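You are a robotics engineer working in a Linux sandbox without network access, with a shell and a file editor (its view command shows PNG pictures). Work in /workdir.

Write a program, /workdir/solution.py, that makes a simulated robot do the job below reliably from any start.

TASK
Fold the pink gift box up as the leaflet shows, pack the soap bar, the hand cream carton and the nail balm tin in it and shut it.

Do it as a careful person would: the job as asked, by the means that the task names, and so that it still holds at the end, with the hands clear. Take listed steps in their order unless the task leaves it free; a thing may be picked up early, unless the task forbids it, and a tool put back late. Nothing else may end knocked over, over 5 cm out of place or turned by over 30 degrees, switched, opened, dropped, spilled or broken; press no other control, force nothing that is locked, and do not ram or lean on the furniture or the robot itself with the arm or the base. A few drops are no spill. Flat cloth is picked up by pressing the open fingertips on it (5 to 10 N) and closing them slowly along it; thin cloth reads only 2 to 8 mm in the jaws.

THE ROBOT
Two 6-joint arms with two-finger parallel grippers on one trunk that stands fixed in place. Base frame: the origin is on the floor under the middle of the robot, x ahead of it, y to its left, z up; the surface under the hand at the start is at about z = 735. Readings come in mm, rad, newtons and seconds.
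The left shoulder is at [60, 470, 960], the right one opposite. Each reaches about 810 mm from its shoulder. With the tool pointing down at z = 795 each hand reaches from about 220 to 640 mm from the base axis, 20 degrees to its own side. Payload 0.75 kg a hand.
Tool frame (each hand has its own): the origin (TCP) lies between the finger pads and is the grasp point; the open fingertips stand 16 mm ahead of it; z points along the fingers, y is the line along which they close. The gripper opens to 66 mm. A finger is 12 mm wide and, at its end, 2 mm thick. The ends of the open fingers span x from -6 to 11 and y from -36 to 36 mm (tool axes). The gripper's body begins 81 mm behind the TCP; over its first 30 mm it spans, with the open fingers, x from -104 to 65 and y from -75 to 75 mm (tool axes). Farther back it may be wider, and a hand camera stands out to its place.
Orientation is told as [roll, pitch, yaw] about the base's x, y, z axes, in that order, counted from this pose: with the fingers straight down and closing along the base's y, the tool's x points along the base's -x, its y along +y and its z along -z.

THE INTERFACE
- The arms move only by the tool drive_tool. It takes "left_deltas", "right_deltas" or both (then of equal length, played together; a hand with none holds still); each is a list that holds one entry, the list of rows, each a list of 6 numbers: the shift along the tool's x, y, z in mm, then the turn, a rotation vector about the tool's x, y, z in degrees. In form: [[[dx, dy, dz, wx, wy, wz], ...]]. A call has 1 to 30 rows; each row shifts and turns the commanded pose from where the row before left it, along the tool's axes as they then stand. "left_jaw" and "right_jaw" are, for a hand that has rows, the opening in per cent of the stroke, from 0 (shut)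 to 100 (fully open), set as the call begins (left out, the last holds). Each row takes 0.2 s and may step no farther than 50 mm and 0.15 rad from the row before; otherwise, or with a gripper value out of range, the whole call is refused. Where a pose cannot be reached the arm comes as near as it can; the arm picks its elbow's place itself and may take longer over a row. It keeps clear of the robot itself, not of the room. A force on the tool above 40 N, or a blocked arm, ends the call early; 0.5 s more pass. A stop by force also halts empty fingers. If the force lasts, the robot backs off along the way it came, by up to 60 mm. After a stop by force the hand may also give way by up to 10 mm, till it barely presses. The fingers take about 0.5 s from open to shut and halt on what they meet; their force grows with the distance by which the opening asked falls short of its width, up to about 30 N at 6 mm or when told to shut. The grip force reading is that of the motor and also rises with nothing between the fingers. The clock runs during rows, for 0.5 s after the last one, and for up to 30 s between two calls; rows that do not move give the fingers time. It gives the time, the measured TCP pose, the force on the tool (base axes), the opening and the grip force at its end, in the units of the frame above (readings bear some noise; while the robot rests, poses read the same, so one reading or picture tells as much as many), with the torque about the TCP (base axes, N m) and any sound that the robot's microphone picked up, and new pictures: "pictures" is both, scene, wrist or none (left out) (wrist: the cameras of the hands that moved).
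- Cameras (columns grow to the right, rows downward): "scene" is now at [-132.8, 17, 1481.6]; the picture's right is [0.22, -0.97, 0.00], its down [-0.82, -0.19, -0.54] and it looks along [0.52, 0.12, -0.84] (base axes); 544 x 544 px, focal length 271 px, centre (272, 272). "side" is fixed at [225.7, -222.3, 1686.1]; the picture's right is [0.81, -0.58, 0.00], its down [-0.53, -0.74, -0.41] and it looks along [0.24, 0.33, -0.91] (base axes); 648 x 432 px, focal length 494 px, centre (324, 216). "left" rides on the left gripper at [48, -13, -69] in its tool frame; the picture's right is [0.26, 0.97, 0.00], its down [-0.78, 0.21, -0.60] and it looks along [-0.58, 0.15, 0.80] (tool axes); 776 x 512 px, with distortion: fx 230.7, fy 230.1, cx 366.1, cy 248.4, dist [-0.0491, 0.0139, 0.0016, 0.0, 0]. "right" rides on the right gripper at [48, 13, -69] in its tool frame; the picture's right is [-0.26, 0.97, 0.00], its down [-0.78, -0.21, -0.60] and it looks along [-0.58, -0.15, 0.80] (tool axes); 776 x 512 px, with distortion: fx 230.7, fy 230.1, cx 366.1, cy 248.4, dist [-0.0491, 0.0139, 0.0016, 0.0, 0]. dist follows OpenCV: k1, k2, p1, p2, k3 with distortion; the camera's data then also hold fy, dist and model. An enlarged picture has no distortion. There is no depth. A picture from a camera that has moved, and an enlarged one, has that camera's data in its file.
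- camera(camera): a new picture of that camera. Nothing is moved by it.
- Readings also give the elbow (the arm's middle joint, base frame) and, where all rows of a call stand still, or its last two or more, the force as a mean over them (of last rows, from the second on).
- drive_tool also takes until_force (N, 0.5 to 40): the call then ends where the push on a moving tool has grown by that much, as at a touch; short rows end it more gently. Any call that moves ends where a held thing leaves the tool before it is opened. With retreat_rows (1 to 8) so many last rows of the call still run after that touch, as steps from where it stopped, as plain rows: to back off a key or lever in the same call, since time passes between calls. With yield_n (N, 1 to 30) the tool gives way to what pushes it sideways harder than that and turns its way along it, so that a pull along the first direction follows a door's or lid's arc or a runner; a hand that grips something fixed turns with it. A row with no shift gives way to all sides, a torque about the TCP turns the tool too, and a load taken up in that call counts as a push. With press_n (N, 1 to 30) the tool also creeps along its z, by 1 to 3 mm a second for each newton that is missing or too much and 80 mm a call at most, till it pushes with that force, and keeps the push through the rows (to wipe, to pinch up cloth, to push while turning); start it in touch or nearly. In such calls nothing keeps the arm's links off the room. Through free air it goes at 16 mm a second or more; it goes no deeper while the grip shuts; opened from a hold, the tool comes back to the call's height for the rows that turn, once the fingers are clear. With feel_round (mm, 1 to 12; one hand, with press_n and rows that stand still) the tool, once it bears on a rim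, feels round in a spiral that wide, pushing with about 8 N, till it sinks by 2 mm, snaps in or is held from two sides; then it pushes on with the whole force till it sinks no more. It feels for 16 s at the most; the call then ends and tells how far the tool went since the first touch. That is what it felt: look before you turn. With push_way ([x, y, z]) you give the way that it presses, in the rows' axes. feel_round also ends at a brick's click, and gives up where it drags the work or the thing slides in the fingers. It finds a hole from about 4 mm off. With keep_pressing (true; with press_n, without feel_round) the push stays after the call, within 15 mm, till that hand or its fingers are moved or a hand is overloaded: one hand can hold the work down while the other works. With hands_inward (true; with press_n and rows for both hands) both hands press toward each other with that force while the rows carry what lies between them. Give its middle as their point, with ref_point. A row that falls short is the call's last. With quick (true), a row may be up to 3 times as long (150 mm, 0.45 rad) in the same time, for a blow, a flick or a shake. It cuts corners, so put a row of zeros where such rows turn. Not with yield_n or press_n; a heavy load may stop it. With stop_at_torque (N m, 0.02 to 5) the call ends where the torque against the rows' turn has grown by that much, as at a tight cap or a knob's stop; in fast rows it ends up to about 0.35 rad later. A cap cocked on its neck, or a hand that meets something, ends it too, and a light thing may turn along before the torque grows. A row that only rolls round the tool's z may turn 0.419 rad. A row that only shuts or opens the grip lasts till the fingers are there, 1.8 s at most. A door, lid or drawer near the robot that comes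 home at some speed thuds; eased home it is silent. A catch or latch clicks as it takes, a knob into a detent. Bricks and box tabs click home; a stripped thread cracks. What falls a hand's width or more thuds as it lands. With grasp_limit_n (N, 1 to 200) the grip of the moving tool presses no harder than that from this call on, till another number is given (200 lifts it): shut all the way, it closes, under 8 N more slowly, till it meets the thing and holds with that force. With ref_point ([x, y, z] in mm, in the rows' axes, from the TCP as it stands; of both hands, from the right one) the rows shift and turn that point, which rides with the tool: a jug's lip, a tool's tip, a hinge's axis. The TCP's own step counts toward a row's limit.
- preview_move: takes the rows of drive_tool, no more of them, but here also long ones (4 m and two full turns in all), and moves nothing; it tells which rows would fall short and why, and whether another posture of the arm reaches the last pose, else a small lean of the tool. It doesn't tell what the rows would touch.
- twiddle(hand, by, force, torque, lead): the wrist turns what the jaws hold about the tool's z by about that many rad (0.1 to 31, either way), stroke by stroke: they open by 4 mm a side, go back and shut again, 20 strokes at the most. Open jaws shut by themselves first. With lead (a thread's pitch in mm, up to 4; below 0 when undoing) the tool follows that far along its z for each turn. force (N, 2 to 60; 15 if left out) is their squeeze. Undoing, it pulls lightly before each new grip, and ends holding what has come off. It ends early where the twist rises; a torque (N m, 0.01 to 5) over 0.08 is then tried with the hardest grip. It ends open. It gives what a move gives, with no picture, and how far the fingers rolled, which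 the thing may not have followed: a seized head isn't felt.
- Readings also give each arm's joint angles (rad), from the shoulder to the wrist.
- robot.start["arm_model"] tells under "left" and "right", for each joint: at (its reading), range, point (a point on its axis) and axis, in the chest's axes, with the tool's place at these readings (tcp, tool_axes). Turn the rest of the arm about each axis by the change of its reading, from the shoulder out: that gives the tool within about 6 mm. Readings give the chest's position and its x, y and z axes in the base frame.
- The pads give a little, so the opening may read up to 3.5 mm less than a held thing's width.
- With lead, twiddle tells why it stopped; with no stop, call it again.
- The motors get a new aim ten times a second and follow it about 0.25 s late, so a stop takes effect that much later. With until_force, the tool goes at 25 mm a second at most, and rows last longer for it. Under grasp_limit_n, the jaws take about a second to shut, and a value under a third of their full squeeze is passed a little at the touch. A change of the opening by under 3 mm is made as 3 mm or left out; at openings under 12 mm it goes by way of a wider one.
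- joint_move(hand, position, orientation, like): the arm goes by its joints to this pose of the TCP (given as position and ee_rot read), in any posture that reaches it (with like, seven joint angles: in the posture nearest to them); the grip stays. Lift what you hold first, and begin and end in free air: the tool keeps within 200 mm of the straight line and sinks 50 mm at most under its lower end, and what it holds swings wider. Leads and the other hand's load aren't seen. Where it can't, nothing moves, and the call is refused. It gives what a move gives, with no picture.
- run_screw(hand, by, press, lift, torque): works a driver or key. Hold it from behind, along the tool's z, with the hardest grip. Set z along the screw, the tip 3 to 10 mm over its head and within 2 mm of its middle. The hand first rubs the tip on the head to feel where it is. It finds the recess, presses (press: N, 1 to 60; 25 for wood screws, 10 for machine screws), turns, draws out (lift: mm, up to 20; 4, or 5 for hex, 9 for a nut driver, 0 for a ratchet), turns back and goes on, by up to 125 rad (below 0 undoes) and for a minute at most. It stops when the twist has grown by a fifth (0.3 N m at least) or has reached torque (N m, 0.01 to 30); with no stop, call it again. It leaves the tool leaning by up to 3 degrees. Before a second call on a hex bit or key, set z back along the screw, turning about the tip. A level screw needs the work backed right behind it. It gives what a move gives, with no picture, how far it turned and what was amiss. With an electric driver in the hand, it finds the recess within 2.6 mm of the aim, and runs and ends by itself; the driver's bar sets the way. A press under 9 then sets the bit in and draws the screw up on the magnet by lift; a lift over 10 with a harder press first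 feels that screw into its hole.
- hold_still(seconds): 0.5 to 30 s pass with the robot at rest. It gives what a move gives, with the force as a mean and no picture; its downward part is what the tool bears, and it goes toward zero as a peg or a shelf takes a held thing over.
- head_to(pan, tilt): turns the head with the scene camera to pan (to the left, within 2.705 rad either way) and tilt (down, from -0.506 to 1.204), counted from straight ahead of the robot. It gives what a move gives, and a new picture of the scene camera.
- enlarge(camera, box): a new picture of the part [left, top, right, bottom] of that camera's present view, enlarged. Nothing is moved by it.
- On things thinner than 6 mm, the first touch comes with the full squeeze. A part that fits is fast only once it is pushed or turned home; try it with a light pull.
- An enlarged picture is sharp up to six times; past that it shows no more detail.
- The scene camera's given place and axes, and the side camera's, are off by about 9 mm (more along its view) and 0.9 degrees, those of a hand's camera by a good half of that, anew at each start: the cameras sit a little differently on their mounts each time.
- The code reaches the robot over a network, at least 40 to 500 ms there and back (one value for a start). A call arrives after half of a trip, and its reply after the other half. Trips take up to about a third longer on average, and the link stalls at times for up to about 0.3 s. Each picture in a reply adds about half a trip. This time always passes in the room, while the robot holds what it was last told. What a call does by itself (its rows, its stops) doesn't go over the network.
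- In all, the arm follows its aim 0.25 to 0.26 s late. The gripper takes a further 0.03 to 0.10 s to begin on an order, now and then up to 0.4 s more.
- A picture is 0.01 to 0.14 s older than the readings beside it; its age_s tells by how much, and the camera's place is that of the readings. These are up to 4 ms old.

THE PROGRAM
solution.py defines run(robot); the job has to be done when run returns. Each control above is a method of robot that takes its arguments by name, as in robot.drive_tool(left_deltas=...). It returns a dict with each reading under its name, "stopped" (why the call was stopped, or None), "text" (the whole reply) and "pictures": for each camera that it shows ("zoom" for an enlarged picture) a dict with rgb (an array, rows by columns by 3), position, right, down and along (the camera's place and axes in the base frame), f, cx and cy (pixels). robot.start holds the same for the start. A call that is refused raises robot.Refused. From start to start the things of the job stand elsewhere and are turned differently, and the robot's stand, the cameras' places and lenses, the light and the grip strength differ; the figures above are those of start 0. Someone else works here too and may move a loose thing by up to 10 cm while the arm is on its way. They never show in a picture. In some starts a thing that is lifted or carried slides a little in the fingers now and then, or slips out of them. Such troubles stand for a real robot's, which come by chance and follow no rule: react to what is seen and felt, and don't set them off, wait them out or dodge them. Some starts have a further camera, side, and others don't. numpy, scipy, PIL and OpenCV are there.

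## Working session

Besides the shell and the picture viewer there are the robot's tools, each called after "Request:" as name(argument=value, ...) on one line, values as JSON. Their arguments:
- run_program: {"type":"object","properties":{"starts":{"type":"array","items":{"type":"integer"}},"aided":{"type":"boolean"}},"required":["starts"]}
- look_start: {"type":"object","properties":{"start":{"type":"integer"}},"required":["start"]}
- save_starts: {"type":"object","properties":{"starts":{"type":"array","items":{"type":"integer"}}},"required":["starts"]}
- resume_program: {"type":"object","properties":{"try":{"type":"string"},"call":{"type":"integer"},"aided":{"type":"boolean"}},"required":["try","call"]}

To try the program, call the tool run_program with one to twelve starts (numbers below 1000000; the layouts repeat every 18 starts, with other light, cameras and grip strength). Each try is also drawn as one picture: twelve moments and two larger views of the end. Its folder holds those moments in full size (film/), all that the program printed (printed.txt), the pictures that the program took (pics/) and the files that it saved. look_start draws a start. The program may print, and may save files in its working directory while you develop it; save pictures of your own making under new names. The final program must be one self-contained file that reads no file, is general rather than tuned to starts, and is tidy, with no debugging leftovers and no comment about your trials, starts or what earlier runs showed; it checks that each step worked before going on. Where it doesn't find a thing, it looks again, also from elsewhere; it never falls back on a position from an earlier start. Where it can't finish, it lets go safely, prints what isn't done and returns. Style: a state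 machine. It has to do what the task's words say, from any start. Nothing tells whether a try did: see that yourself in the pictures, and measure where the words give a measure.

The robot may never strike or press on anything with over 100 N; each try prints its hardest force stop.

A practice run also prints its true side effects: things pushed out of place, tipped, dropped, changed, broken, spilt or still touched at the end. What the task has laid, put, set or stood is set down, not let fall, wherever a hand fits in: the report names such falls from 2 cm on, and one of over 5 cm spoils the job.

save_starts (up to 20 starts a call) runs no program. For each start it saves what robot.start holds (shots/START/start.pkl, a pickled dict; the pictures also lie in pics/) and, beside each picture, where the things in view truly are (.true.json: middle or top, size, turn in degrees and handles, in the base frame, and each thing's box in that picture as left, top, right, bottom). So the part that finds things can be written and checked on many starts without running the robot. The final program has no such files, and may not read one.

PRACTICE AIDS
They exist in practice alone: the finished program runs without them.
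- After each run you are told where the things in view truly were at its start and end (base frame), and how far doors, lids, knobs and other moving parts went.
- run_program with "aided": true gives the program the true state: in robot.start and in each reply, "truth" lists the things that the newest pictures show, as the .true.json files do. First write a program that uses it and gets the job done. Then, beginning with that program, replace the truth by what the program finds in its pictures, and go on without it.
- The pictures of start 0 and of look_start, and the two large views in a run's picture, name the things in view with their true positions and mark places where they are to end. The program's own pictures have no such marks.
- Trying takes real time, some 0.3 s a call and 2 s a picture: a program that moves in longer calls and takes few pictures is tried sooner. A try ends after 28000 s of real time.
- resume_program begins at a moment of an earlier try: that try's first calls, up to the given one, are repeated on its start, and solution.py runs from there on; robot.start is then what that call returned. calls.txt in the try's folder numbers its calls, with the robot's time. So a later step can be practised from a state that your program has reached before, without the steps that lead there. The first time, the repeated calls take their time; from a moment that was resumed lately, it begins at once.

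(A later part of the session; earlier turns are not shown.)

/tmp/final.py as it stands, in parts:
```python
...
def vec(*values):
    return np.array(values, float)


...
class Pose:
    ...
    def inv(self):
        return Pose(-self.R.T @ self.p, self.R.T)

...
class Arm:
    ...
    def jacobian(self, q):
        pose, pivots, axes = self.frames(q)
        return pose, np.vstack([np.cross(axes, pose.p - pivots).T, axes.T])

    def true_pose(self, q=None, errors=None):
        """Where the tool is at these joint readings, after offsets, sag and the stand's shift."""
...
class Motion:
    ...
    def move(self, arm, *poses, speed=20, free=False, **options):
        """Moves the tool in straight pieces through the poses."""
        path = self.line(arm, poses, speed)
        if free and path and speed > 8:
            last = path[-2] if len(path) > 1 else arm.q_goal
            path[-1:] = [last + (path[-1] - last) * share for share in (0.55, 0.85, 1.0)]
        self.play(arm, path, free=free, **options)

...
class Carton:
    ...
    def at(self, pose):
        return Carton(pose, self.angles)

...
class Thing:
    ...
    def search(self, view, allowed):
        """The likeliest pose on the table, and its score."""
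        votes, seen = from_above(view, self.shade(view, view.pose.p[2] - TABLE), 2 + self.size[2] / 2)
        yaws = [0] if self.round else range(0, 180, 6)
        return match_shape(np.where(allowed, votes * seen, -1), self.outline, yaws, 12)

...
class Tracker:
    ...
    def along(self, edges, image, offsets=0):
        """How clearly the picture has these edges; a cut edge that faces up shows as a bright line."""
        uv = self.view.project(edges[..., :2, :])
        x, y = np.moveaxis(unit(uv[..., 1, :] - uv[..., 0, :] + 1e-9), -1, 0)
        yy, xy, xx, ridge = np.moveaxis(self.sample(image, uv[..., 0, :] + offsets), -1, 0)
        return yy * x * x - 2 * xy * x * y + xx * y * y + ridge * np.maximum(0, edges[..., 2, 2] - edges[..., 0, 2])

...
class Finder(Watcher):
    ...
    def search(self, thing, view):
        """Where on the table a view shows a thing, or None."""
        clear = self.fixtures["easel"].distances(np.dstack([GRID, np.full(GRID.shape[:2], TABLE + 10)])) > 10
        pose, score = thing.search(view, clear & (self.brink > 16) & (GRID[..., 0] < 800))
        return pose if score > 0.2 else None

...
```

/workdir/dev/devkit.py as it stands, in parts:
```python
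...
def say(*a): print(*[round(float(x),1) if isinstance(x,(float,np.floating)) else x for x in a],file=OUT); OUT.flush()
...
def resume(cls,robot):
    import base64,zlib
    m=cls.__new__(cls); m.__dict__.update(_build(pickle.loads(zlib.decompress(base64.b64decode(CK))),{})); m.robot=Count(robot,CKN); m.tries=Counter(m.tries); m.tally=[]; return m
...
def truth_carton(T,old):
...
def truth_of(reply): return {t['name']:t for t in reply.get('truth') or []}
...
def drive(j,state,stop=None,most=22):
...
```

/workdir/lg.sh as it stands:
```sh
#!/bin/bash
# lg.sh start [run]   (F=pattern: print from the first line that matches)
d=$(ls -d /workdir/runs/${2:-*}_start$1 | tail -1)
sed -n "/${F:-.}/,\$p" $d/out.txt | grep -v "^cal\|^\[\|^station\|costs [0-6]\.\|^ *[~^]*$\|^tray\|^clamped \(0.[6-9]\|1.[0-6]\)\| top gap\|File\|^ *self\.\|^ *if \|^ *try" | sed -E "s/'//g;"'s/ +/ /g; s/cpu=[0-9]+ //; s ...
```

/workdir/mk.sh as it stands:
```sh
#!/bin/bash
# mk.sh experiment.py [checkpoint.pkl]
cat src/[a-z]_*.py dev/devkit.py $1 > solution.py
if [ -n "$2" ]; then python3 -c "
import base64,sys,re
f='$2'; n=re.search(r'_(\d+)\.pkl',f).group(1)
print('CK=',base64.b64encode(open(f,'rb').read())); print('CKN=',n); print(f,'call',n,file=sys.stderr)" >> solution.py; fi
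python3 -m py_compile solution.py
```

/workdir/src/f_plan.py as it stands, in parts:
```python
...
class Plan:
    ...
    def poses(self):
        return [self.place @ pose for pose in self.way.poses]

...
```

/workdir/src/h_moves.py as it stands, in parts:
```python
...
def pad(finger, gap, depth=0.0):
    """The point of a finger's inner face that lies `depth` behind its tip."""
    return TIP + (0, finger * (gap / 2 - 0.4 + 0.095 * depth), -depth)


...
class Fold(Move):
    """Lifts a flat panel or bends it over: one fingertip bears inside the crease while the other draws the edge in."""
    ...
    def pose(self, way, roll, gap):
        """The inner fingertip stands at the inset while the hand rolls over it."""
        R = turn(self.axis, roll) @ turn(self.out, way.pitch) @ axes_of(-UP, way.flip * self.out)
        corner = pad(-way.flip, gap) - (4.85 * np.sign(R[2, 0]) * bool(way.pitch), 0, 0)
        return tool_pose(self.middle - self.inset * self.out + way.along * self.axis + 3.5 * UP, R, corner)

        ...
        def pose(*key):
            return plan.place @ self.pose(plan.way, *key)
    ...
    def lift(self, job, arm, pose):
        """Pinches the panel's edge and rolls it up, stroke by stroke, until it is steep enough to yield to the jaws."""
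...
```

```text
truly, parts that move: pink gift box back wall turns from 90 (shut) to 0 (open) degrees: -0 at the start, -3.6 to 82.5 on the way, 33.5 at the end; pink gift box right side turns from 90 (shut) to 0 (open) degrees: -0 at the start, -0 to 147.8 on the way, 89.1 at the end; pink gift box right back ear turns from 90 (shut) to 0 (open) degrees: 0 at the start, -22.8 to 149.2 on the way, 86.4 at the end; pink gift box front wall turns from 90 (shut) to 0 (open) degrees: -0 at the start, -0 to 90 on the way, 89.5 at the end; pink gift box left side turns from 90 (shut) to 0 (open) degrees: -0 at the start, -0 to 147.1 on the way, 89.1 at the end; pink gift box lid turns from 90 (shut) to 0 (open) degrees: -0 at the start, -0.4 to 3.1 on the way, -0 at the end; pink gift box left back ear turns from 90 (shut) to 0 (open) degrees: 0 at the start, -19.8 to 147.5 on the way, 85.5 at the end; pink gift box wall top turns from 90 (shut) to 0 (open) degrees: -0 at the start, -0 to 100.8 on the way, 87.3 at the end

start 42: the program ran to its end; ended at 1942 s after 900 calls; force stops 0; side effects: none; picture: runs/054_start42/film.png
truly, at the start (base frame, mm): pink gift box middle [333.0, 71.0, 736.0], turned -55.0 degrees; soap bar middle [610.0, -45.0, 749.0], turned -149.0 degrees; pink gift box inside top [334.0, 72.0, 737.0], turned -55.0 degrees; hand cream carton middle [549.0, -123.0, 749.0], turned -67.0 degrees; nail balm tin middle [648.0, -127.0, 748.0], turned -155.0 degrees; pink gift box right front ear middle [327.0, -70.0, 736.0], turned to -0.0 degrees (shut 90.0, open 0.0); pink gift box right side middle [398.0, -21.0, 736.0], turned to -0.0 degrees (shut 90.0, open 0.0); pink gift box inner wall middle [217.0, -11.0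, 736.0], turned to -0.0 degrees (shut 90.0, open 0.0); pink gift box wall top middle [240.0, 5.0, 736.0], turned to -0.0 degrees (shut 90.0, open 0.0); pink gift box left side middle [269.0, 163.0, 736.0], turned to -0.0 degrees (shut 90.0, open 0.0); pink gift box left back ear middle [339.0, 211.0, 736.0], turned to 0.0 degrees (shut 90.0, open 0.0); pink gift box front wall middle [263.0, 22.0, 736.0], turned to -0.0 degrees (shut 90.0, open 0.0); pink gift box back wall middle [404.0, 120.0, 736.0], turned to -0.0 degrees (shut 90.0, open 0.0); pink gift box left front ear middle [199.0, 113.0, 736.0], turned to -0.0 degrees (shut 90.0, open 0.0); pink gift box left lid wing middle [415.0, 252.0, 736.0], turned to 0.0 degrees (shut 90.0, open 0.0); pink gift box lid middle [471.0, 167.0, 736.0], turned to -0.0 degrees (shut 90.0, open 0.0)
truly, at the end (base frame, mm): pink gift box middle [347.0, 71.0, 736.0], turned -58.0 degrees; soap bar middle [326.0, 107.0, 747.0], turned -59.0 degrees; pink gift box inside top [348.0, 72.0, 737.0], turned -58.0 degrees; hand cream carton middle [353.0, 64.0, 747.0], turned -149.0 degrees; nail balm tin middle [375.0, 31.0, 746.0], turned -45.0 degrees; pink gift box left lid wing middle [315.0, 147.0, 817.0], turned to 93.9 degrees (shut 90.0, open 0.0); pink gift box left back ear middle [365.0, 151.0, 762.0], turned to 89.3 degrees (shut 90.0, open 0.0); pink gift box left side middle [302.0, 144.0, 762.0], turned to 90.3 degrees (shut 90.0, open 0.0); pink gift box lid middle [372.0, 86.0, 828.0], turned to 52.1 degrees (shut 90.0, open 0.0); pink gift box lid flap middle [321.0, 55.0, 873.0], turned to 35.5 degrees (shut 90.0, open 0.0); pink gift box back wall middle [401.0, 104.0, 762.0], turned to 81.3 degrees (shut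 90.0, open 0.0); pink gift box left front ear middle [268.0, 89.0, 762.0], turned to 89.6 degrees (shut 90.0, open 0.0); gift box leaflet middle [711.0, 312.0, 868.0], turned -50.0 degrees; pink gift box wall top middle [298.0, 41.0, 788.0], turned to 87.8 degrees (shut 90.0, open 0.0); pink gift box inner wall middle [300.0, 42.0, 763.0], turned to 91.4 degrees (shut 90.0, open 0.0); pink gift box right back ear middle [427.0, 51.0, 762.0], turned to 89.1 degrees (shut 90.0, open 0.0)
truly, parts that move: pink gift box right front ear turns from 90 (shut) to 0 (open) degrees: -0 at the start, -17 to 147.5 on the way, 89.6 at the end; pink gift box right side turns from 90 (shut) to 0 (open) degrees: -0 at the start, -0 to 148.3 on the way, 89.1 at the end; pink gift box inner wall turns from 90 (shut) to 0 (open) degrees: -0 at the start, -0 to 97.9 on the way, 91.4 at the end; pink gift box wall top turns from 90 (shut) to 0 (open) degrees: -0 at the start, -0.2 to 100.8 on the way, 87.8 at the end; pink gift box left side turns from 90 (shut) to 0 (open) degrees: -0 at the start, -0 to 149.2 on the way, 90.3 at the end; pink gift box left back ear turns from 90 (shut) to 0 (open) degrees: 0 at the start, -27.7 to 147.2 on the way, 89.3 at the end; pink gift box front wall turns from 90 (shut) to 0 (open) degrees: -0 at the start, -1.3 to 90 on the way, 89.5 at the end; pink gift box back wall turns from 90 (shut) to 0 (open) degrees: -0 at the start, -2.4 to 90.5 on the way, 81.3 at the end

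start 45: the program ran to its end; ended at 1769 s after 774 calls; force stops 0; side effects: none; picture: runs/054_start45/film.png
truly, at the start (base frame, mm): pink gift box middle [354.0, 65.0, 736.0], turned -58.0 degrees; soap bar middle [428.0, -264.0, 749.0], turned -79.0 degrees; pink gift box inside top [355.0, 66.0, 737.0], turned -58.0 degrees; hand cream carton middle [480.0, -347.0, 749.0], turned 3.0 degrees; nail balm tin middle [518.0, -256.0, 748.0], turned -85.0 degrees; pink gift box front wall middle [281.0, 19.0, 736.0], turned to -0.0 degrees (shut 90.0, open 0.0); pink gift box right side middle [414.0, -30.0, 736.0], turned to -0.0 degrees (shut 90.0, open 0.0); pink gift box wall top middle [257.0, 4.0, 736.0], turned to -0.0 degrees (shut 90.0, open 0.0); pink gift box right front ear middle [340.0, -76.0, 736.0], turned to -0.0 degrees (shut 90.0, open 0.0); pink gift box back wall middle [427.0, 110.0, 736.0], turned to -0.0 degrees (shut 90.0, open 0.0); pink gift box inner wall middle [234.0, -10.0, 736.0], turned to -0.0 degrees (shut 90.0, open 0.0); pink gift box right back ear middle [485.0, 15.0, 736.0], turned to 0.0 degrees (shut 90.0, open 0.0); pink gift box left side middle [295.0, 160.0, 736.0], turned to -0.0 degrees (shut 90.0, open 0.0); pink gift box left front ear middle [221.0, 114.0, 736.0], turned to -0.0 degrees (shut 90.0, open 0.0); pink gift box left back ear middle [367.0, 205.0, 736.0], turned to 0.0 degrees (shut 90.0, open 0.0); pink gift box lid middle [496.0, 154.0, 736.0], turned to -0.0 degrees (shut 90.0, open 0.0)
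truly, at the end (base frame, mm): pink gift box middle [359.0, 72.0, 736.0], turned -43.0 degrees; soap bar middle [330.0, 99.0, 747.0], turned -44.0 degrees; pink gift box inside top [360.0, 72.0, 737.0], turned -43.0 degrees; hand cream carton middle [371.0, 71.0, 747.0], turned 45.0 degrees; nail balm tin middle [394.0, 39.0, 746.0], turned -78.0 degrees; gift goods tray middle [476.0, -296.0, 739.0], turned -85.0 degrees; pink gift box left back ear middle [356.0, 153.0, 762.0], turned to 89.5 degrees (shut 90.0, open 0.0); pink gift box left lid wing middle [302.0, 129.0, 768.0], turned to 93.7 degrees (shut 90.0, open 0.0); pink gift box left side middle [297.0, 131.0, 762.0], turned to 89.8 degrees (shut 90.0, open 0.0); pink gift box back wall middle [401.0, 116.0, 762.0], turned to 87.7 degrees (shut 90.0, open 0.0); pink gift box lid middle [363.0, 76.0, 787.0], turned to 92.9 degrees (shut 90.0, open 0.0); pink gift box left front ear middle [278.0, 69.0, 762.0], turned to 89.6 degrees (shut 90.0, open 0.0); pink gift box right back ear middle [441.0, 73.0, 762.0], turned to 89.5 degrees (shut 90.0, open 0.0); pink gift box wall top middle [319.0, 30.0, 788.0], turned to 87.4 degrees (shut 90.0, open 0.0); pink gift box lid flap middle [324.0, 34.0, 765.0], turned to 86.9 degrees (shut 90.0, open 0.0)
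truly, parts that move: pink gift box front wall turns from 90 (shut) to 0 (open) degrees: -0 at the start, -0 to 89.8 on the way, 89.5 at the end; pink gift box right side turns from 90 (shut) to 0 (open) degrees: -0 at the start, -0 to 150.1 on the way, 90.1 at the end; pink gift box wall top turns from 90 (shut) to 0 (open) degrees: -0 at the start, -0.2 to 99.8 on the way, 87.4 at the end; pink gift box right front ear turns from 90 (shut) to 0 (open) degrees: -0 at the start, -27.7 to 147.6 on the way, 89.6 at the end; pink gift box back wall turns from 90 (shut) to 0 (open) degrees: -0 at the start, -4.1 to 90.5 on the way, 87.7 at the end; pink gift box inner wall turns from 90 (shut) to 0 (open) degrees: -0 at the start, -0 to 106.8 on the way, 91.7 at the end; pink gift box right back ear turns from 90 (shut) to 0 (open) degrees: 0 at the start, -27.7 to 148.9 on the way, 89.5 at the end; pink gift box left side turns from 90 (shut) to 0 (open) degrees: -0 at the start, -0 to 149.6 on the way, 89.8 at the end

start 48: the program ran to its end; ended at 2079 s after 942 calls; force stops 1, the hardest at 47 N; side effects: none; picture: runs/054_start48/film.png
truly, at the start (base frame, mm): pink gift box middle [261.0, 170.0, 736.0], turned -49.0 degrees; soap bar middle [578.0, 22.0, 749.0], turned -160.0 degrees; pink gift box inside top [262.0, 171.0, 737.0], turned -49.0 degrees; hand cream carton middle [503.0, -43.0, 749.0], turned -78.0 degrees; nail balm tin middle [599.0, -65.0, 748.0], turned -166.0 degrees; pink gift box right front ear middle [270.0, 29.0, 736.0], turned to -0.0 degrees (shut 90.0, open 0.0); pink gift box right side middle [335.0, 86.0, 736.0], turned to -0.0 degrees (shut 90.0, open 0.0); gift goods tray middle [554.0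, -30.0, 739.0], turned -166.0 degrees; pink gift box right back ear middle [399.0, 142.0, 736.0], turned to 0.0 degrees (shut 90.0, open 0.0); pink gift box back wall middle [326.0, 227.0, 736.0], turned to -0.0 degrees (shut 90.0, open 0.0); pink gift box lid middle [387.0, 281.0, 736.0], turned to -0.0 degrees (shut 90.0, open 0.0); pink gift box wall top middle [175.0, 95.0, 736.0], turned to -0.0 degrees (shut 90.0, open 0.0); pink gift box front wall middle [197.0, 114.0, 736.0], turned to -0.0 degrees (shut 90.0, open 0.0); pink gift box inner wall middle [154.0, 77.0, 736.0], turned to -0.0 degrees (shut 90.0, open 0.0); pink gift box right lid wing middle [457.0, 206.0, 736.0], turned to 0.0 degrees (shut 90.0, open 0.0); pink gift box left back ear middle [251.0, 310.0, 736.0], turned to 0.0 degrees (shut 90.0, open 0.0)
truly, at the end (base frame, mm): pink gift box middle [339.0, 140.0, 736.0], turned -42.0 degrees; soap bar middle [317.0, 178.0, 747.0], turned -44.0 degrees; pink gift box inside top [340.0, 141.0, 737.0], turned -42.0 degrees; hand cream carton middle [348.0, 137.0, 747.0], turned -133.0 degrees; nail balm tin middle [377.0, 107.0, 746.0], turned -78.0 degrees; pink gift box left back ear middle [335.0, 222.0, 762.0], turned to 89.5 degrees (shut 90.0, open 0.0); pink gift box left lid wing middle [280.0, 198.0, 768.0], turned to 89.5 degrees (shut 90.0, open 0.0); pink gift box left side middle [275.0, 199.0, 762.0], turned to 90.0 degrees (shut 90.0, open 0.0); gift box leaflet middle [613.0, 417.0, 868.0], turned -52.0 degrees; pink gift box back wall middle [380.0, 185.0, 762.0], turned to 87.7 degrees (shut 90.0, open 0.0); pink gift box lid middle [343.0, 145.0, 787.0], turned to 92.9 degrees (shut 90.0, open 0.0); pink gift box right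 back ear middle [421.0, 143.0, 762.0], turned to 89.5 degrees (shut 90.0, open 0.0); pink gift box wall top middle [300.0, 98.0, 788.0], turned to 90.5 degrees (shut 90.0, open 0.0); pink gift box lid flap middle [304.0, 103.0, 765.0], turned to 86.9 degrees (shut 90.0, open 0.0); pink gift box inner wall middle [302.0, 100.0, 762.0], turned to 88.7 degrees (shut 90.0, open 0.0); pink gift box front wall middle [298.0, 96.0, 762.0], turned to 89.5 degrees (shut 90.0, open 0.0)
truly, parts that move: pink gift box right front ear turns from 90 (shut) to 0 (open) degrees: -0 at the start, -6.4 to 146.4 on the way, 89.6 at the end; pink gift box right side turns from 90 (shut) to 0 (open) degrees: -0 at the start, -0 to 142.8 on the way, 89.4 at the end; pink gift box right back ear turns from 90 (shut) to 0 (open) degrees: 0 at the start, -6.4 to 147.9 on the way, 89.5 at the end; pink gift box back wall turns from 90 (shut) to 0 (open) degrees: -0 at the start, -6.3 to 90.5 on the way, 87.7 at the end; pink gift box lid turns from 90 (shut) to 0 (open) degrees: -0 at the start, -1.2 to 92.9 on the way, 92.9 at the end; pink gift box wall top turns from 90 (shut) to 0 (open) degrees: -0 at the start, -0.2 to 109.6 on the way, 90.5 at the end; pink gift box front wall turns from 90 (shut) to 0 (open) degrees: -0 at the start, -0.3 to 90.8 on the way, 89.5 at the end; pink gift box inner wall turns from 90 (shut) to 0 (open) degrees: -0 at the start, -1.8 to 107.4 on the way, 88.7 at the end
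```

```bash
cd /workdir; cat > ov.sh <<'EOF'
#!/bin/bash
for d in /workdir/runs/$1_start*; do echo "== ${d##*start}: $(grep "TROUBLE\|GIVING\|Error\|^END\|jammed" $d/out.txt | sed -E 's/\(the readings.*//; s/stopped: stopped in//; s/ the / /g; s/TROUBLE/T/' | cut -c1-110 | uniq -f2 | tr '\n' ';')"; done
EOF
chmod +x ov.sh; ./ov.sh 054
```

```text
== 23: END 806 1982.3 121.4;
== 28:     if s.tally.count(s.what)>(12 if 'move box'==s.what else 4 if isinstance(plans[0].move,Fold) else 2): raise;RuntimeError: too many tries;
== 29: T 563 left hand was  row 1 (left hand): force on tool passed its limit at 47 N ;T 580 left hand was  row 1 (left hand): force on tool passed its limit at 46 N ;END 811 2021.1 135.1;
== 31: T 270 left hand was stopped: a pose was out of reach;    if s.tally.count(s.what)>(12 if 'move box'==s.what else 4 if isinstance(plans[0].move,Fold) else 2): raise;RuntimeError: too many tries;
== 32: T 508 right hand was  row 1 (right hand): force on tool passed its limit at 46 N ;END 798 1882.9 140.9;
== 33:     if s.tally.count(s.what)>(12 if 'move box'==s.what else 4 if isinstance(plans[0].move,Fold) else 2): raise;RuntimeError: too many tries;
== 34:     if s.tally.count(s.what)>(12 if 'move box'==s.what else 4 if isinstance(plans[0].move,Fold) else 2): raise;RuntimeError: too many tries;
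== 35: END 811 1778.9 134.1;
== 38:     if s.tally.count(s.what)>(12 if 'move box'==s.what else 4 if isinstance(plans[0].move,Fold) else 2): raise;RuntimeError: too many tries;
== 42: T 855 hand cream carton is nowhere to be seen;T 894 no hand reaches hand cream carton;GIVING UP in pack_gifts;
== 45: END 774 1769.1 127.9;
== 48: T 459 right hand was  row 2 (right hand): force on tool passed its limit at 47 N ;END 942 2078.7 142.2;
```

```bash
cd /workdir && for s in 31 33 34; do echo == $s; W=165 F="fold the" ./lg.sh $s 054 | grep -v "scene\|^search\|costs\|hover" | head -24; done; for s in 28 38; do echo == $s; W=165 F="fold the right wing" ./lg.sh $s 054 | grep -v "scene\|^search\|costs\|hover" | head -14; done
```

```text
== 31
 50 fold right left 1.7 {0 -12 -1} [110 -5 3] [-0 -0.2]
strokes(9.5) 61.0/58.0 56.6/50.5 49.2/33.7  -> [-16.8 6.5 -6.2] 0.88 rig=3 |
 81 fold right left 1.4 {0 -12 -1} [110 -5 3] [-0 -0.2]
strokes(10.5) 61.6/60.3 56.6/49.4 50.2/49.4 50.2/34.9  -> [-19.9 6.8 -6.7] 0.89 rig=8 |
 120 fold left left 0.7 {0 12 1} [-110 -5 3] [0 -0.2]
strokes(7.8) 59.3/58.9 55.2/53.5 50.0/48.6 47.6/31.4  -> [1.1 1.2 -0.4] 0.84 lef=49 |
 157 fold left left 0.7 {0 12 1} [-91 -5 3] [0 -0.2]
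 bent 26.1 15.5 gap 9.9 F [-3.2 -1.1 23.6]
 -> [-1.3 0.9 -0.4] 0.78 lef=87 |
 187 move box left 0.1 [-88 0 37] [0.1 -0.2]
 187 pin right 0.3 [273 140 9] [0 0]
 -> [4.1 -11.5 -7.4] 0.79 |
 205 move box left 0.1 [-89 0 37] [0.1 -0.2]
 205 pin right 0.3 [283 147 9] [0 0]
 -> [4.5 -12.4 -6.8] 0.79 |
 223 move box left 0.1 [-90 0 37] [0.1 -0.2]
 223 pin right 0.3 [284 145 9] [0 0]
 -> [3.7 -12.2 -5.6] 0.81 |
 241 move box left 0.1 [-91 0 36] [0.1 -0.2]
 241 pin right 0.3 [288 139 9] [0 0]
 -> [2.7 -11.6 -5.9] 0.81 |
 259 move box left 0.1 [-91 0 36] [0.1 -0.2]
 259 pin right 0.3 [288 140 9] [0 0]
HALT 270 None ["left hand out of reach approached as far as arm can: row 1 row 1: arm cant take that pose from this posture; short by 0.0 mm and 0.07 rad"]
== 33
 50 fold left left 1.0 {0 12 1} [-110 -5 3] [0 -0.2]
strokes(7.3) 58.8/58.5 54.7/53.8 49.7/35.0  -> [-1.9 0.4 -1.2] 0.85 lef=49 |
 81 fold left left 0.8 {0 12 1} [-91 -5 3] [0 -0.2]
 bent 29.6 17.7 gap 11.5 F [-3.3 -0.1 23.3]
 -> [3.5 -0 -0] 0.85 lef=87 lfe=-6 lbe=-5 |
 108 fold right left 2.3 {0 -24 -1} [110 -4 4] [-0 -0.4]
strokes(6.6) 58.1/54.6 54.1/38.4 46.4/31.6  -> [-27.6 -0.8 -1.3] 0.90 |
 140 fold right left 2.4 {0 -24 -1} [110 -4 4] [-0 -0.4]
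strokes(7.3) 58.8/56.0 54.7/49.6 48.3/47.9 47.0/47.9 47.0/47.6  -> [-11.9 -1.3 -0.1] 0.93 rig=19 |
 182 fold right left 2.4 {0 -24 -1} [108 -4 4] [-0 -0.4]
strokes(8.7) 55.8/55.2 50.5/47.6 48.5/45.4 48.5/45.1 48.5/46.2  -> [-11.2 -6.8 0.8] 0.94 rig=30 |
 223 fold right left 2.4 {0 -24 -1} [105 -4 4] [-0 -0.4]
strokes(12.7) 54.6/52.9 52.5/37.5  -> [-8.9 3.6 -1.9] 0.88 rig=47 |
Traceback most recent call last:
 statetrouble=stateNone
RuntimeError: too many tries
== 34
 50 fold right left 2.1 {0 -12 -1} [110 -5 3] [-0 -0.2]
strokes(9.6) 61.1/58.0 56.7/51.7 49.7/49.4 49.4/48.3 49.4/48.2  -> [-12.5 2.4 -4.3] 0.92 rig=21 |
 93 fold right left 1.8 {0 -12 -1} [107 -5 3] [-0 -0.2]
strokes(10.7) 57.1/54.2 51.4/47.7 50.5/47.6 50.5/47.6 50.5/47.6  -> [-12.8 -0.7 -2.8] 0.91 rig=27 |
 135 fold right left 1.6 {0 -12 -1} [105 -5 3] [-0 -0.2]
strokes(12.5) 56.2/53.5 52.3/45.9 52.3/46.9 52.3/43.5  -> [-13.1 -0.6 -1.8] 0.94 rig=33 |
 172 fold right left 1.6 {0 -12 -1} [105 -5 3] [-0 -0.2]
strokes(13.8) 54.1/39.1  -> [-5.6 -0.9 -0.8] 0.93 rig=46 |
Traceback most recent call last:
 statetrouble=stateNone
RuntimeError: too many tries
== 28
 468 move box left 0.3 [-86 33 65] [0 -0.3]
 -> [1.9 3.6 -0.3] 0.84 | err [1.5 1.6 -0.1] 
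 479 fold right wing left 0.9 {0 0 1} [101 185 2] [-0 0]
strokes(14.8) 58.8/55.8 54.0/47.9 48.7/42.2 48.7/38.6  -> [-2.5 5 2.1] 0.87 rw=46 | err [1.7 1.3 -0.2] rw=12
 517 fold right wing left 3.0 {0 0 1} [81 185 2] [-0 0]
 bent 33.5 14.2 gap 0.0 F [-0.5 -0.3 17.8]
 -> [1.4 -6.8 3.8] 0.85 rw=12 | err [1.3 1.3 -0.3] 
 548 fold right wing left 0.9 {0 0 1} [101 185 2] [-0 0]
strokes(14.5) 56.6/52.8 49.9/42.9 48.4/41.6 48.4/42.6 48.4/41.6  -> [-2.6 6.4 2.6] 0.82 rw=47 | err [1.7 1.5 -0.1] rw=24
 591 fold right wing left 2.6 {0 0 1} [81 185 2] [-0 0]
 bent 35.4 15.0 gap 0.0 F [-0.3 0.2 17.6]
 -> [6.3 -2.9 2] 0.85 rw=11 | err [1.6 1.3 -0.1] 
Traceback most recent call last:
 statetrouble=stateNone
== 38
 467 move box left 0.2 [-86 32 65] [0 -0.4]
 -> [2.3 -0 -0.2] 0.85 rbe=80 |lbe=-7
 478 fold right wing left 1.9 {0 0 -1} [101 185 2] [-0 0]
strokes(15.2) 59.2/55.4 54.3/42.2 49.1/32.6  -> [-25.1 -4.1 -1.7] 0.76 rw=9 |lbe=-6
 510 fold right wing left 1.5 {0 0 -1} [101 185 2] [-0 0]
strokes(13.7) 56.4/53.2 50.7/42.9 47.6/43.3 47.6/43.6 47.6/45.3  -> [-45.1 8.4 -10.5] 0.84 rw=26 |lbe=4
 553 fold right wing left 0.9 {0 0 -1} [101 185 2] [-0 0]
strokes(14.3) 51.7/49.5 48.2/39.2  -> [-15.9 -6.1 -1.6] 0.85 rw=34 |lbe=4
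 579 fold right wing left 0.9 {0 0 -1} [101 185 2] [-0 0]
strokes(14.9) 48.7/43.1 48.9/31.9  -> [-16.8 -5.8 -1.7] 0.83 rw=46 |lbe=4 rbe=-4
Traceback most recent call last:
 statetrouble=stateNone
RuntimeError: too many tries
```

```bash
cd /workdir && cat > tmp/strokes.py <<'EOF'
import glob,re,sys,numpy as np
rows={}
for r in sys.argv[1:]:
  for d in sorted(glob.glob(f'/workdir/runs/{r}_start*')):
    cur=None; done=set()
    for l in open(d+'/out.txt'):
        m=re.search(r'fold the (left wing|right wing|left|right|flap) (left|right) \S+ \{.along.: (\S+), .pitch.: (\S+), .flip.: (\S+)\}',l)
        if m: cur=dict(k=m.groups(),s=[]); continue
        if cur and l.startswith('stroke'): cur['s'].append([float(x) for x in l.split()[1:]])
        m=re.search(r'-> moved \[\s*(\S+)',l)
        if m and cur:
            if cur['s'] and cur['k'][0] not in done:
                s=cur['s']; done.add(cur['k'][0])
                rows.setdefault(cur['k'][:2]+cur['k'][4:],[]).append(f"{d[-2:]}:p{cur['k'][3]} "+','.join('%.0f'%(x[3]-x[2]) for x in s)+f" m{float(m[1]):.0f}")
            cur=None
for k in sorted(rows): print(*k,'|',' | '.join(rows[k]))
EOF
python3 tmp/strokes.py 050 054; sed -n '/^class Arm/,$p' src/b_arm.py | sed -n '/def true_pose/,$p' | grep -v '^$' | head -120
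```

```text
flap left 1 | 18:p0 1,5,-15 m-0 | 19:p0 -2,2,-2,-14 m5 | 22:p0 -1,3,-2,-15 m0 | 25:p0 1,-2,-15 m0 | 26:p12 -0,-2,-16 m1 | 27:p0 1,4,-15 m0 | 23:p0 -2,-17,3,-0,-4 m7 | 29:p0 1,-4,-5,-6,-14 m-1 | 35:p0 1,3,-1,-9 m3 | 42:p0 -0,4,3,-1,-7 m5 | 45:p0 -1,-2,-6,-9 m1 | 48:p0 -2,-2,-6,-8,-9 m6
flap right -1 | 32:p0 -0,-1,-16 m-0
left left 1 | 18:p0 -0,-2,-15 m2 | 19:p0 1,-1,-15 m4 | 20:p-12 1,0,-15 m1 | 21:p0 -1,-2,-15 m4 | 22:p0 -2,-0,-2,-3 m-0 | 24:p0 -1,-2,-15 m4 | 25:p12 1,-0,-15 m16 | 26:p12 -0,-1,-16 m2 | 27:p0 0,-1,-16 m1 | 30:p0 -0,-1,-15 m-0 | 23:p0 -2,-1,-16 m5 | 29:p12 1,-0,-16 m2 | 31:p12 -0,-2,-1,-16 m1 | 32:p0 1,-2,-2,-2,-16 m6 | 33:p12 -0,-1,-15 m-2 | 35:p0 -1,-2,-17 m3 | 38:p0 0,-1,-16 m2 | 42:p0 2,-0,-15 m2 | 45:p0 -1,-1,-2,-15 m3 | 48:p0 -0,-1,-16 m5
left right 1 | 28:p-12 -1,0,-2,-1,-2 m5
left wing left -1 | 18:p0 -3,-1,-2,-15 m4 | 20:p0 -0,-3,-14 m5 | 22:p0 -4,-1,-2,-15 m9 | 24:p0 0,-2,-15 m5 | 26:p0 -1,2,2,-4,-16 m5 | 27:p0 1,-2,-15 m8 | 35:p12 -2,-2,-2,-16 m10 | 38:p0 -2,-0,-2,-4,-5 m21 | 45:p0 -1,-2,-17 m5
left wing left 1 | 19:p-12 -2,0,1,-8 m5 | 25:p12 -2,2,0,-17 m4 | 23:p-24 -2,-3,-3,-16 m12 | 28:p0 0,-2,-15 m2 | 29:p12 -1,-1,-1 m-1 | 32:p-12 0,-2,-16 m3 | 42:p-12 1,-2,-16 m2 | 48:p12 -1,-2,-3,-17 m9
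right left -1 | 22:p-12 -1,-8,-2,-3,-9 m-13 | 26:p-24 -0,-0,-0,-6,-14 m-30 | 30:p-24 -0,-3,-15 m-6 | 31:p-12 -3,-6,-16 m-17 | 33:p-24 -4,-16,-15 m-28 | 34:p-12 -3,-5,-0,-1,-1 m-12 | 35:p-24 -1,-3,-0,2,2 m-10 | 48:p-24 -2,-16,2,2,2 m-9
right left 1 | 25:p24 -1,-0,-1,-2,-15 m-11 | 29:p12 -4,-4,-0,-0,-1 m-9
right right -1 | 18:p12 -0,0,-15 m-1 | 19:p24 -1,-2,-15 m-2 | 20:p12 1,0,-16 m0 | 21:p12 0,2,1,-15 m3 | 24:p12 -1,-3,-16 m-0 | 23:p12 2,1,-1,-1,-16 m-11 | 28:p0 -0,-1,-1,-16 m2 | 32:p0 -1,-2,-16 m-2 | 38:p12 1,-1,-14 m-2 | 42:p12 0,-0,-15 m0 | 45:p12 0,-1,-1,-16 m-0
right right 1 | 27:p12 -0,-2,-16 m-0
right wing left -1 | 18:p-24 -0,-3,-14 m-10 | 19:p-12 -6,-10,-8 m-37 | 20:p0 -5,-10,-7,-9 m-30 | 24:p-12 -2,-11,-7,-7,-9 m-59 | 27:p-24 -2,-6,-14 m-14 | 23:p-12 -4,-8,-7,-5,-6 m-59 | 38:p0 -4,-12,-16 m-25 | 42:p-24 -0,-2,-5,-5,-5 m-27 | 45:p-24 -2,-3,-6,-6,-6 m-44
right wing left 1 | 22:p0 -4,-10,-7,-8 m-10 | 25:p0 -2,-4,-15 m-0 | 26:p0 -2,1,-10 m-2 | 28:p0 -3,-6,-6,-10 m-2 | 29:p0 -4,-7,-6,-6,-7 m-10 | 35:p0 -3,-1,-4,-8,-7 m-7 | 48:p0 -5,-16,-16 m-10
right wing right -1 | 32:p0 -3,-2,-2,-8 m-12
    def true_pose(self, q=None, errors=None):
        """Where the tool is at these joint readings, after offsets, sag and the stand's shift."""
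        q = self.q if q is None else q
        errors = self.errors if errors is None else errors
        pose, pivots, axes = self.frames(q)
        weight_at = pivots[5] * 0.9 + 0.1 * pose.p
        levers = np.cross(weight_at - pivots[1:5], -UP)
        sag = (levers * axes[1:5]).sum(1) / vec(150, 150, 50, 50)
        pose = self.frames(q + errors[:6] + np.r_[0, errors[12:16] * sag, 0])[0]
        stand = rot(errors[9:12])
        return Pose(self.pivots[1] + errors[6:9] + stand @ (pose.p - self.pivots[1]), stand @ pose.R)
    def camera_pose(self, q=None, errors=None):
        errors = self.errors if errors is None else errors
        return self.true_pose(q, errors) @ self.mount.nudged(errors[16:])
    def solve(self, goal, q, true=True):
        """Joint readings for a pose, and by how many mm they miss it."""
        weights = vec(1, 1, 1, 200, 200, 200)
        q = np.array(q, float)
        for _ in range(40):
            pose, J = self.jacobian(q)
            miss = (self.true_pose(q) if true else pose).twist_to(goal) * weights
            if np.abs(miss).max() < 0.03:
                break
            J = J * weights[:, None]
            step = np.linalg.solve(J.T @ J + 4 * np.eye(6), J.T @ miss)
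            q = np.clip(q + step * min(1, 0.4 / np.abs(step).max()), self.limits[:, 0], self.limits[:, 1])
        return q, np.linalg.norm(miss)
    def postures(self, p, R):
        """Closed form for many true poses: readings for both bends of the wrist, the wrist's distance, the elbow."""
        upper, fore = self.pivots[2] - self.pivots[1], self.pivots[4] - self.pivots[2]
        a, b = np.linalg.norm(upper), np.linalg.norm(fore)
        ahead0 = unit((upper + fore) * (1, 1, 0))
        bearing0 = np.arctan2(ahead0[1], ahead0[0])
        upper0, fore0 = np.arctan2(upper[2], upper @ ahead0), np.arctan2(fore[2], fore @ ahead0)
        stand = rot(self.errors[9:12])
        R = stand.T @ R
        d = (p - self.pivots[1] - self.errors[6:9]) @ stand - np.linalg.norm(self.tool.p - self.pivots[4]) * R[..., 2]
        span = np.linalg.norm(d, axis=-1)
        bearing, rise = np.arctan2(d[..., 1], d[..., 0]), np.arcsin(d[..., 2] / span)
        upper = rise + np.arccos(np.clip((a * a + span ** 2 - b * b) / (2 * a * span), -1, 1))
        fore = rise - np.arccos(np.clip((b * b + span ** 2 - a * a) / (2 * b * span), -1, 1))
        def forearm(bearing, rise):
            ahead = np.stack([np.cos(bearing) * np.cos(rise), np.sin(bearing) * np.cos(rise), np.sin(rise)], -1)
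            left = np.stack([-np.sin(bearing), np.cos(bearing), 0 * bearing], -1)
            return np.stack([ahead, left, np.cross(ahead, left)], -2)
        straight = forearm(bearing0, fore0) @ self.frames(np.r_[self.zero[:3], 0, 0, 0])[0].R
        M = forearm(bearing, fore) @ R @ straight.T
        q = np.stack([self.zero[0] - self.sign * (bearing - bearing0), self.zero[1] - (upper - upper0),
                      self.zero[2] - (fore - upper) + (fore0 - upper0),
                      -self.sign * np.arctan2(M[..., 1, 0], -M[..., 2, 0]), np.arccos(np.clip(M[..., 0, 0], -1, 1)),
                      -self.sign * np.arctan2(M[..., 0, 1], M[..., 0, 2])], -1)
        q = np.stack([q, q * vec(1, 1, 1, 1, -1, 1) + vec(0, 0, 0, np.pi, 0, np.pi)]) - self.errors[:6]
        elbow = self.pivots[1] + a * forearm(bearing, upper)[..., 0, :]
        return (q + np.pi) % (2 * np.pi) - np.pi, span, elbow
    def aims(self, path, pushes):
        """Poses to command, which lead the path by the friction lag and press with the given forces."""
        aims = []
        for q, push in zip(path, pushes):
            moving = np.abs(q - self.q_goal) > 0.0008
            self.heading = np.where(moving, np.sign(q - self.q_goal), self.heading)
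            self.q_goal = np.where(moving, q, self.q_goal)
            pose, J = self.jacobian(q)
            lag = FRICTION_LAG * vec(1, 0.034 * np.linalg.norm((pose(WRIST) - self.pivots[1])[:2]) / 13, 1, 1, 1, 1)
            if push[2] < -9 and self.heading[1] * J[2, 1] > 0:
                push = push - SHOULDER_FRICTION * UP
            torque = J[:3].T @ push + J[3:].T @ cross(pose.R @ TIP, push)
            aims.append(self.frames(q + self.heading * lag + torque / STIFFNESS)[0].nudged(self.droop))
        self.q_goal, self.push = np.array(path[-1]), np.array(pushes[-1], float)
        return aims
    def learn_droop(self, gain):
        """After a free move: takes up a share of what the tool still misses."""
        miss = self.frames(self.q)[0].twist_to(self.frames(self.q_goal)[0])
        if np.linalg.norm(miss[:3]) < 20:
            self.droop += gain * miss * vec(1, 1, 1, 0.5, 0.5, 0.5)
```

```bash
cd /workdir && grep -n "^FRICTION_LAG\|^STIFFNESS\|^SHOULDER_FRICTION\|^TIP\|^WRIST" src/*.py; cat > dev/e4.py <<'EOF'
def run(robot):
    j=resume(Aided,robot); move=j.move; lift=Fold.lift; S={}
    def traced(arm,*poses,**o):
        chunks=[poses[:1],poses[1:3],poses[3:]] if len(poses)==8 else [poses]
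        for k,c in enumerate(chunks):
            move(arm,*c,**({**o,'rest':0} if k<len(chunks)-1 else o)); pr(arm,len(c))
    def pr(arm,tag):
        f=S['f']; rel=j.carton.pose.inv()@arm.true_pose(); s=np.sign(rel.R[:,1]@f.out); F=j.carton.pose.R.T@arm.force; gap=arm.gap; r=j.robot.last
        Mo=j.carton.pose.R.T@vec(*r[arm.side+'_wrist_torque']); g=r[arm.side+'_gripper_force']
        j.robot.camera(camera='scene'); T=truth_of(j.robot.last); c=truth_carton(T,j.carton.at(j.M.inv()@j.carton.pose)); b=((j.carton.pose.inv()@j.M@c.pose)(f.middle)-f.middle)@f.out
        a,o=rel(pad(-s,gap))-f.middle,rel(pad(s,gap))-f.middle
        say(tag,'gap %.1f g%.0f in %.1f z%.1f out z%.1f roll %.1f | box %.1f ang %.0f | F %.1f %.1f M %.2f'%(gap,g,b-a@f.out,a[2],o[2],np.degrees(np.arcsin(s*rel.R[2,1])),b,c.angles[f.what[9:]],F@f.out,F[2],Mo@f.axis),''.join('-0+'[int(h)+1] for h in arm.heading))
    def lift2(self,job,arm,pose):
        S['f']=self; job.move=traced; pr(arm,'start'); say('Jz',arm.jacobian(arm.q)[1][2],'Jout',(j.carton.pose.R@self.out)@arm.jacobian(arm.q)[1][:3]); lift(self,job,arm,pose); raise RuntimeError
    Fold.lift=lift2
    try: drive(j,STATE(j))
    except Exception: say(traceback.format_exc()[-60:])
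STATE=lambda j:j.fold_side_walls
EOF
./mk.sh dev/e4.py runs/054_start34/ck_fold_side_walls_50.pkl
```

```text
src/b_arm.py:5:TIP = vec(3.5, 0, 16)
src/b_arm.py:6:WRIST = vec(0, 0, -100)
src/b_arm.py:9:STIFFNESS = vec(250, 250, 230, 50, 120, 30) * 1000.0
src/b_arm.py:10:FRICTION_LAG = vec(2.9, 13, 7, 2.5, 3.5, 2.3) / 1000.0
src/b_arm.py:11:SHOULDER_FRICTION = 10.0runs/054_start34/ck_fold_side_walls_50.pkl call 50
```

Request:
resume_program(try="054_start34", call=50, aided=true)

```text
start 34: the program ran to its end; ended at 174 s after 59 calls; force stops 0; side effects: none; picture: runs/055_start34/film.png
truly, at the start (base frame, mm): pink gift box middle [316.0, 256.0, 736.0], turned -66.0 degrees; soap bar middle [522.0, 39.0, 749.0], turned -71.0 degrees; pink gift box inside top [317.0, 256.0, 737.0], turned -66.0 degrees; hand cream carton middle [585.0, -36.0, 749.0], turned 11.0 degrees; nail balm tin middle [609.0, 59.0, 748.0], turned -77.0 degrees; pink gift box back wall middle [394.0, 290.0, 736.0], turned to -0.0 degrees (shut 90.0, open 0.0); pink gift box lid middle [470.0, 323.0, 736.0], turned to -0.0 degrees (shut 90.0, open 0.0); pink gift box right lid wing middle [513.0, 231.0, 736.0], turned to 0.0 degrees (shut 90.0, open 0.0); pink gift box right back ear middle [439.0, 188.0, 736.0], turned to 0.0 degrees (shut 90.0, open 0.0); pink gift box left lid wing middle [432.0, 418.0, 736.0], turned to 0.0 degrees (shut 90.0, open 0.0); pink gift box left back ear middle [349.0, 392.0, 736.0], turned to 0.0 degrees (shut 90.0, open 0.0); pink gift box lid flap middle [541.0, 354.0, 736.0], turned to -0.0 degrees (shut 90.0, open 0.0); pink gift box right side middle [361.0, 153.0, 736.0], turned to -0.0 degrees (shut 90.0, open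 0.0); pink gift box left side middle [271.0, 358.0, 736.0], turned to -0.0 degrees (shut 90.0, open 0.0); pink gift box front wall middle [237.0, 221.0, 736.0], turned to -0.0 degrees (shut 90.0, open 0.0); gift box leaflet middle [601.0, 528.0, 868.0], turned -40.0 degrees
truly, at the end (base frame, mm): pink gift box middle [310.0, 271.0, 736.0], turned -67.0 degrees; soap bar middle [522.0, 39.0, 749.0], turned -71.0 degrees; pink gift box inside top [311.0, 272.0, 737.0], turned -67.0 degrees; hand cream carton middle [585.0, -36.0, 749.0], turned 11.0 degrees; nail balm tin middle [609.0, 59.0, 748.0], turned -77.0 degrees; pink gift box right side middle [354.0, 168.0, 737.0], turned to 3.2 degrees (shut 90.0, open 0.0); pink gift box right back ear middle [432.0, 202.0, 737.0], turned to 0.0 degrees (shut 90.0, open 0.0); pink gift box right front ear middle [274.0, 135.0, 737.0], turned to 0.1 degrees (shut 90.0, open 0.0); pink gift box back wall middle [389.0, 305.0, 736.0], turned to -0.0 degrees (shut 90.0, open 0.0); pink gift box front wall middle [231.0, 238.0, 736.0], turned to 0.0 degrees (shut 90.0, open 0.0); pink gift box wall top middle [205.0, 227.0, 736.0], turned to -0.0 degrees (shut 90.0, open 0.0); pink gift box right lid wing middle [507.0, 244.0, 736.0], turned to 0.5 degrees (shut 90.0, open 0.0); pink gift box inner wall middle [179.0, 216.0, 736.0], turned to -0.0 degrees (shut 90.0, open 0.0); pink gift box lid middle [464.0, 337.0, 736.0], turned to 0.0 degrees (shut 90.0, open 0.0); pink gift box left side middle [266.0, 375.0, 736.0], turned to 0.0 degrees (shut 90.0, open 0.0); pink gift box left back ear middle [345.0, 407.0, 736.0], turned to 0.0 degrees (shut 90.0, open 0.0)
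truly, parts that move: pink gift box back wall turns from 90 (shut) to 0 (open) degrees: -0 at the start, -0 to -0 on the way, -0 at the end; pink gift box lid turns from 90 (shut) to 0 (open) degrees: -0 at the start, -0 to -0 on the way, 0 at the end; pink gift box right lid wing turns from 90 (shut) to 0 (open) degrees: 0 at the start, 0 to 0.5 on the way, 0.5 at the end; pink gift box right back ear turns from 90 (shut) to 0 (open) degrees: 0 at the start, 0 to 0 on the way, 0 at the end; pink gift box left lid wing turns from 90 (shut) to 0 (open) degrees: 0 at the start, 0 to 0 on the way, 0 at the end; pink gift box left back ear turns from 90 (shut) to 0 (open) degrees: 0 at the start, 0 to 0.1 on the way, 0 at the end; pink gift box lid flap turns from 90 (shut) to 0 (open) degrees: -0 at the start, -0 to -0 on the way, -0 at the end; pink gift box right side turns from 90 (shut) to 0 (open) degrees: -0 at the start, -0 to 15.5 on the way, 3.2 at the end
```

```bash
cd /workdir; head -32 $(ls -d runs/*_start34|tail -1)/out.txt | cut -c1-150
```

```text
fold the right costs 2.1
   50 t=0 cpu=0 fold the right left 2.1 {'along': 0, 'pitch': -12, 'flip': -1} [110  -5   3] [-0.  -0.2]
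start gap 64.4 g0 in 9.3 z5.7 out z3.2 roll -2.2 | box -0.2 ang -0 | F -5.9 19.5 M 0.62 -+++--
Jz [  -0.  -432.  -194.1   26.3   29.8   -0. ] Jout [ 147.4 -188.7 -363.5   88.9 -167.5   -0. ]
1 gap 62.2 g2 in 7.4 z4.8 out z3.2 roll -1.4 | box -0.2 ang 0 | F 7.5 11.3 M 0.28 --++--
0 gap 57.5 g6 in 4.9 z4.4 out z3.1 roll -1.4 | box -1.7 ang -0 | F 6.7 12.0 M -0.04 --++--
stroke 9.5 0 61.0 57.5
1 gap 56.6 g6 in 3.8 z4.8 out z8.8 roll 4.0 | box -4.5 ang 6 | F 6.3 13.1 M -0.42 --++--
2 gap 56.3 g6 in 3.5 z5.4 out z17.6 roll 12.7 | box -5.0 ang 16 | F 6.9 12.5 M -0.36 --++--
5 gap 44.9 g0 in 4.1 z5.5 out z30.3 roll 34.3 | box -6.3 ang 4 | F -3.5 16.4 M -0.31 -++++-
1 gap 53.1 g0 in 4.1 z5.6 out z35.2 roll 34.5 | box -6.6 ang 4 | F 3.3 13.0 M -0.05 -++-++
1 gap 64.7 g0 in 3.7 z5.4 out z41.5 roll 34.4 | box -7.7 ang 4 | F -6.1 17.7 M -0.55 +----+
1 gap 64.8 g0 in 2.1 z5.6 out z3.2 roll -2.1 | box -7.1 ang 4 | F -6.4 18.4 M 0.58 ++--++
1 gap 55.4 g0 in -3.0 z4.6 out z8.1 roll 3.7 | box -11.6 ang 3 | F 6.5 11.9 M -0.33 --++--
0 gap 41.0 g1 in -3.9 z4.5 out z6.5 roll 2.9 | box -11.2 ang 0 | F -0.4 16.6 M -0.45 --++--
stroke 9.5 18.8 56.6 41.0
1 gap 39.3 g0 in -4.1 z5.0 out z7.6 roll 3.8 | box -11.4 ang 0 | F 8.0 11.9 M -0.19 --++--
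2 gap 38.9 g0 in -3.8 z5.2 out z13.7 roll 13.0 | box -11.9 ang 0 | F 6.4 12.5 M -0.20 --++--
5 gap 38.6 g0 in -2.2 z5.3 out z27.0 roll 35.0 | box -13.3 ang 3 | F -3.4 19.0 M -0.22 -++++-
1 gap 51.0 g0 in -1.8 z4.8 out z33.0 roll 34.1 | box -13.4 ang 3 | F -4.4 17.8 M -0.31 +----+
1 gap 64.1 g0 in -2.1 z5.5 out z41.4 roll 34.5 | box -13.4 ang 3 | F -5.2 18.5 M -0.42 +----+
1 gap 64.7 g0 in -3.5 z5.8 out z3.9 roll -1.8 | box -12.5 ang 3 | F -5.1 18.4 M 0.60 ++--++
1 gap 47.5 g0 in -6.7 z4.7 out z7.9 roll 3.9 | box -14.7 ang 0 | F 6.0 12.2 M -0.30 --++--
0 gap 33.0 g1 in -7.3 z4.7 out z6.3 roll 2.9 | box -14.6 ang 0 | F -1.4 17.6 M -0.35 --++--
stroke 9.5 34 49.3 33.0
1 gap 31.2 g0 in -7.2 z4.6 out z6.8 roll 4.1 | box -15.0 ang 0 | F 6.6 11.8 M -0.16 --++--
2 gap 30.8 g0 in -7.1 z4.9 out z11.6 roll 12.9 | box -16.9 ang 0 | F 5.8 11.7 M -0.14 --++--
5 gap 31.4 g0 in -6.5 z5.9 out z23.6 roll 35.3 | box -17.4 ang 0 | F 0.6 17.9 M -0.15 -++++-
1 gap 41.4 g0 in -6.0 z5.1 out z28.0 roll 34.4 | box -17.6 ang 0 | F -3.4 17.5 M -0.23 +----+
1 gap 52.5 g0 in -5.9 z5.3 out z34.6 roll 34.4 | box -17.6 ang 0 | F -1.2 15.1 M -0.23 +----+
1 gap 64.0 g0 in -6.3 z5.9 out z41.9 roll 34.7 | box -17.8 ang 0 | F 0.0 13.8 M -0.21 +----+
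1 gap 65.1 g0 in -7.3 z5.1 out z2.9 roll -2.0 | box -17.1 ang 3 | F -4.5 16.8 M 0.58 ++--++
```

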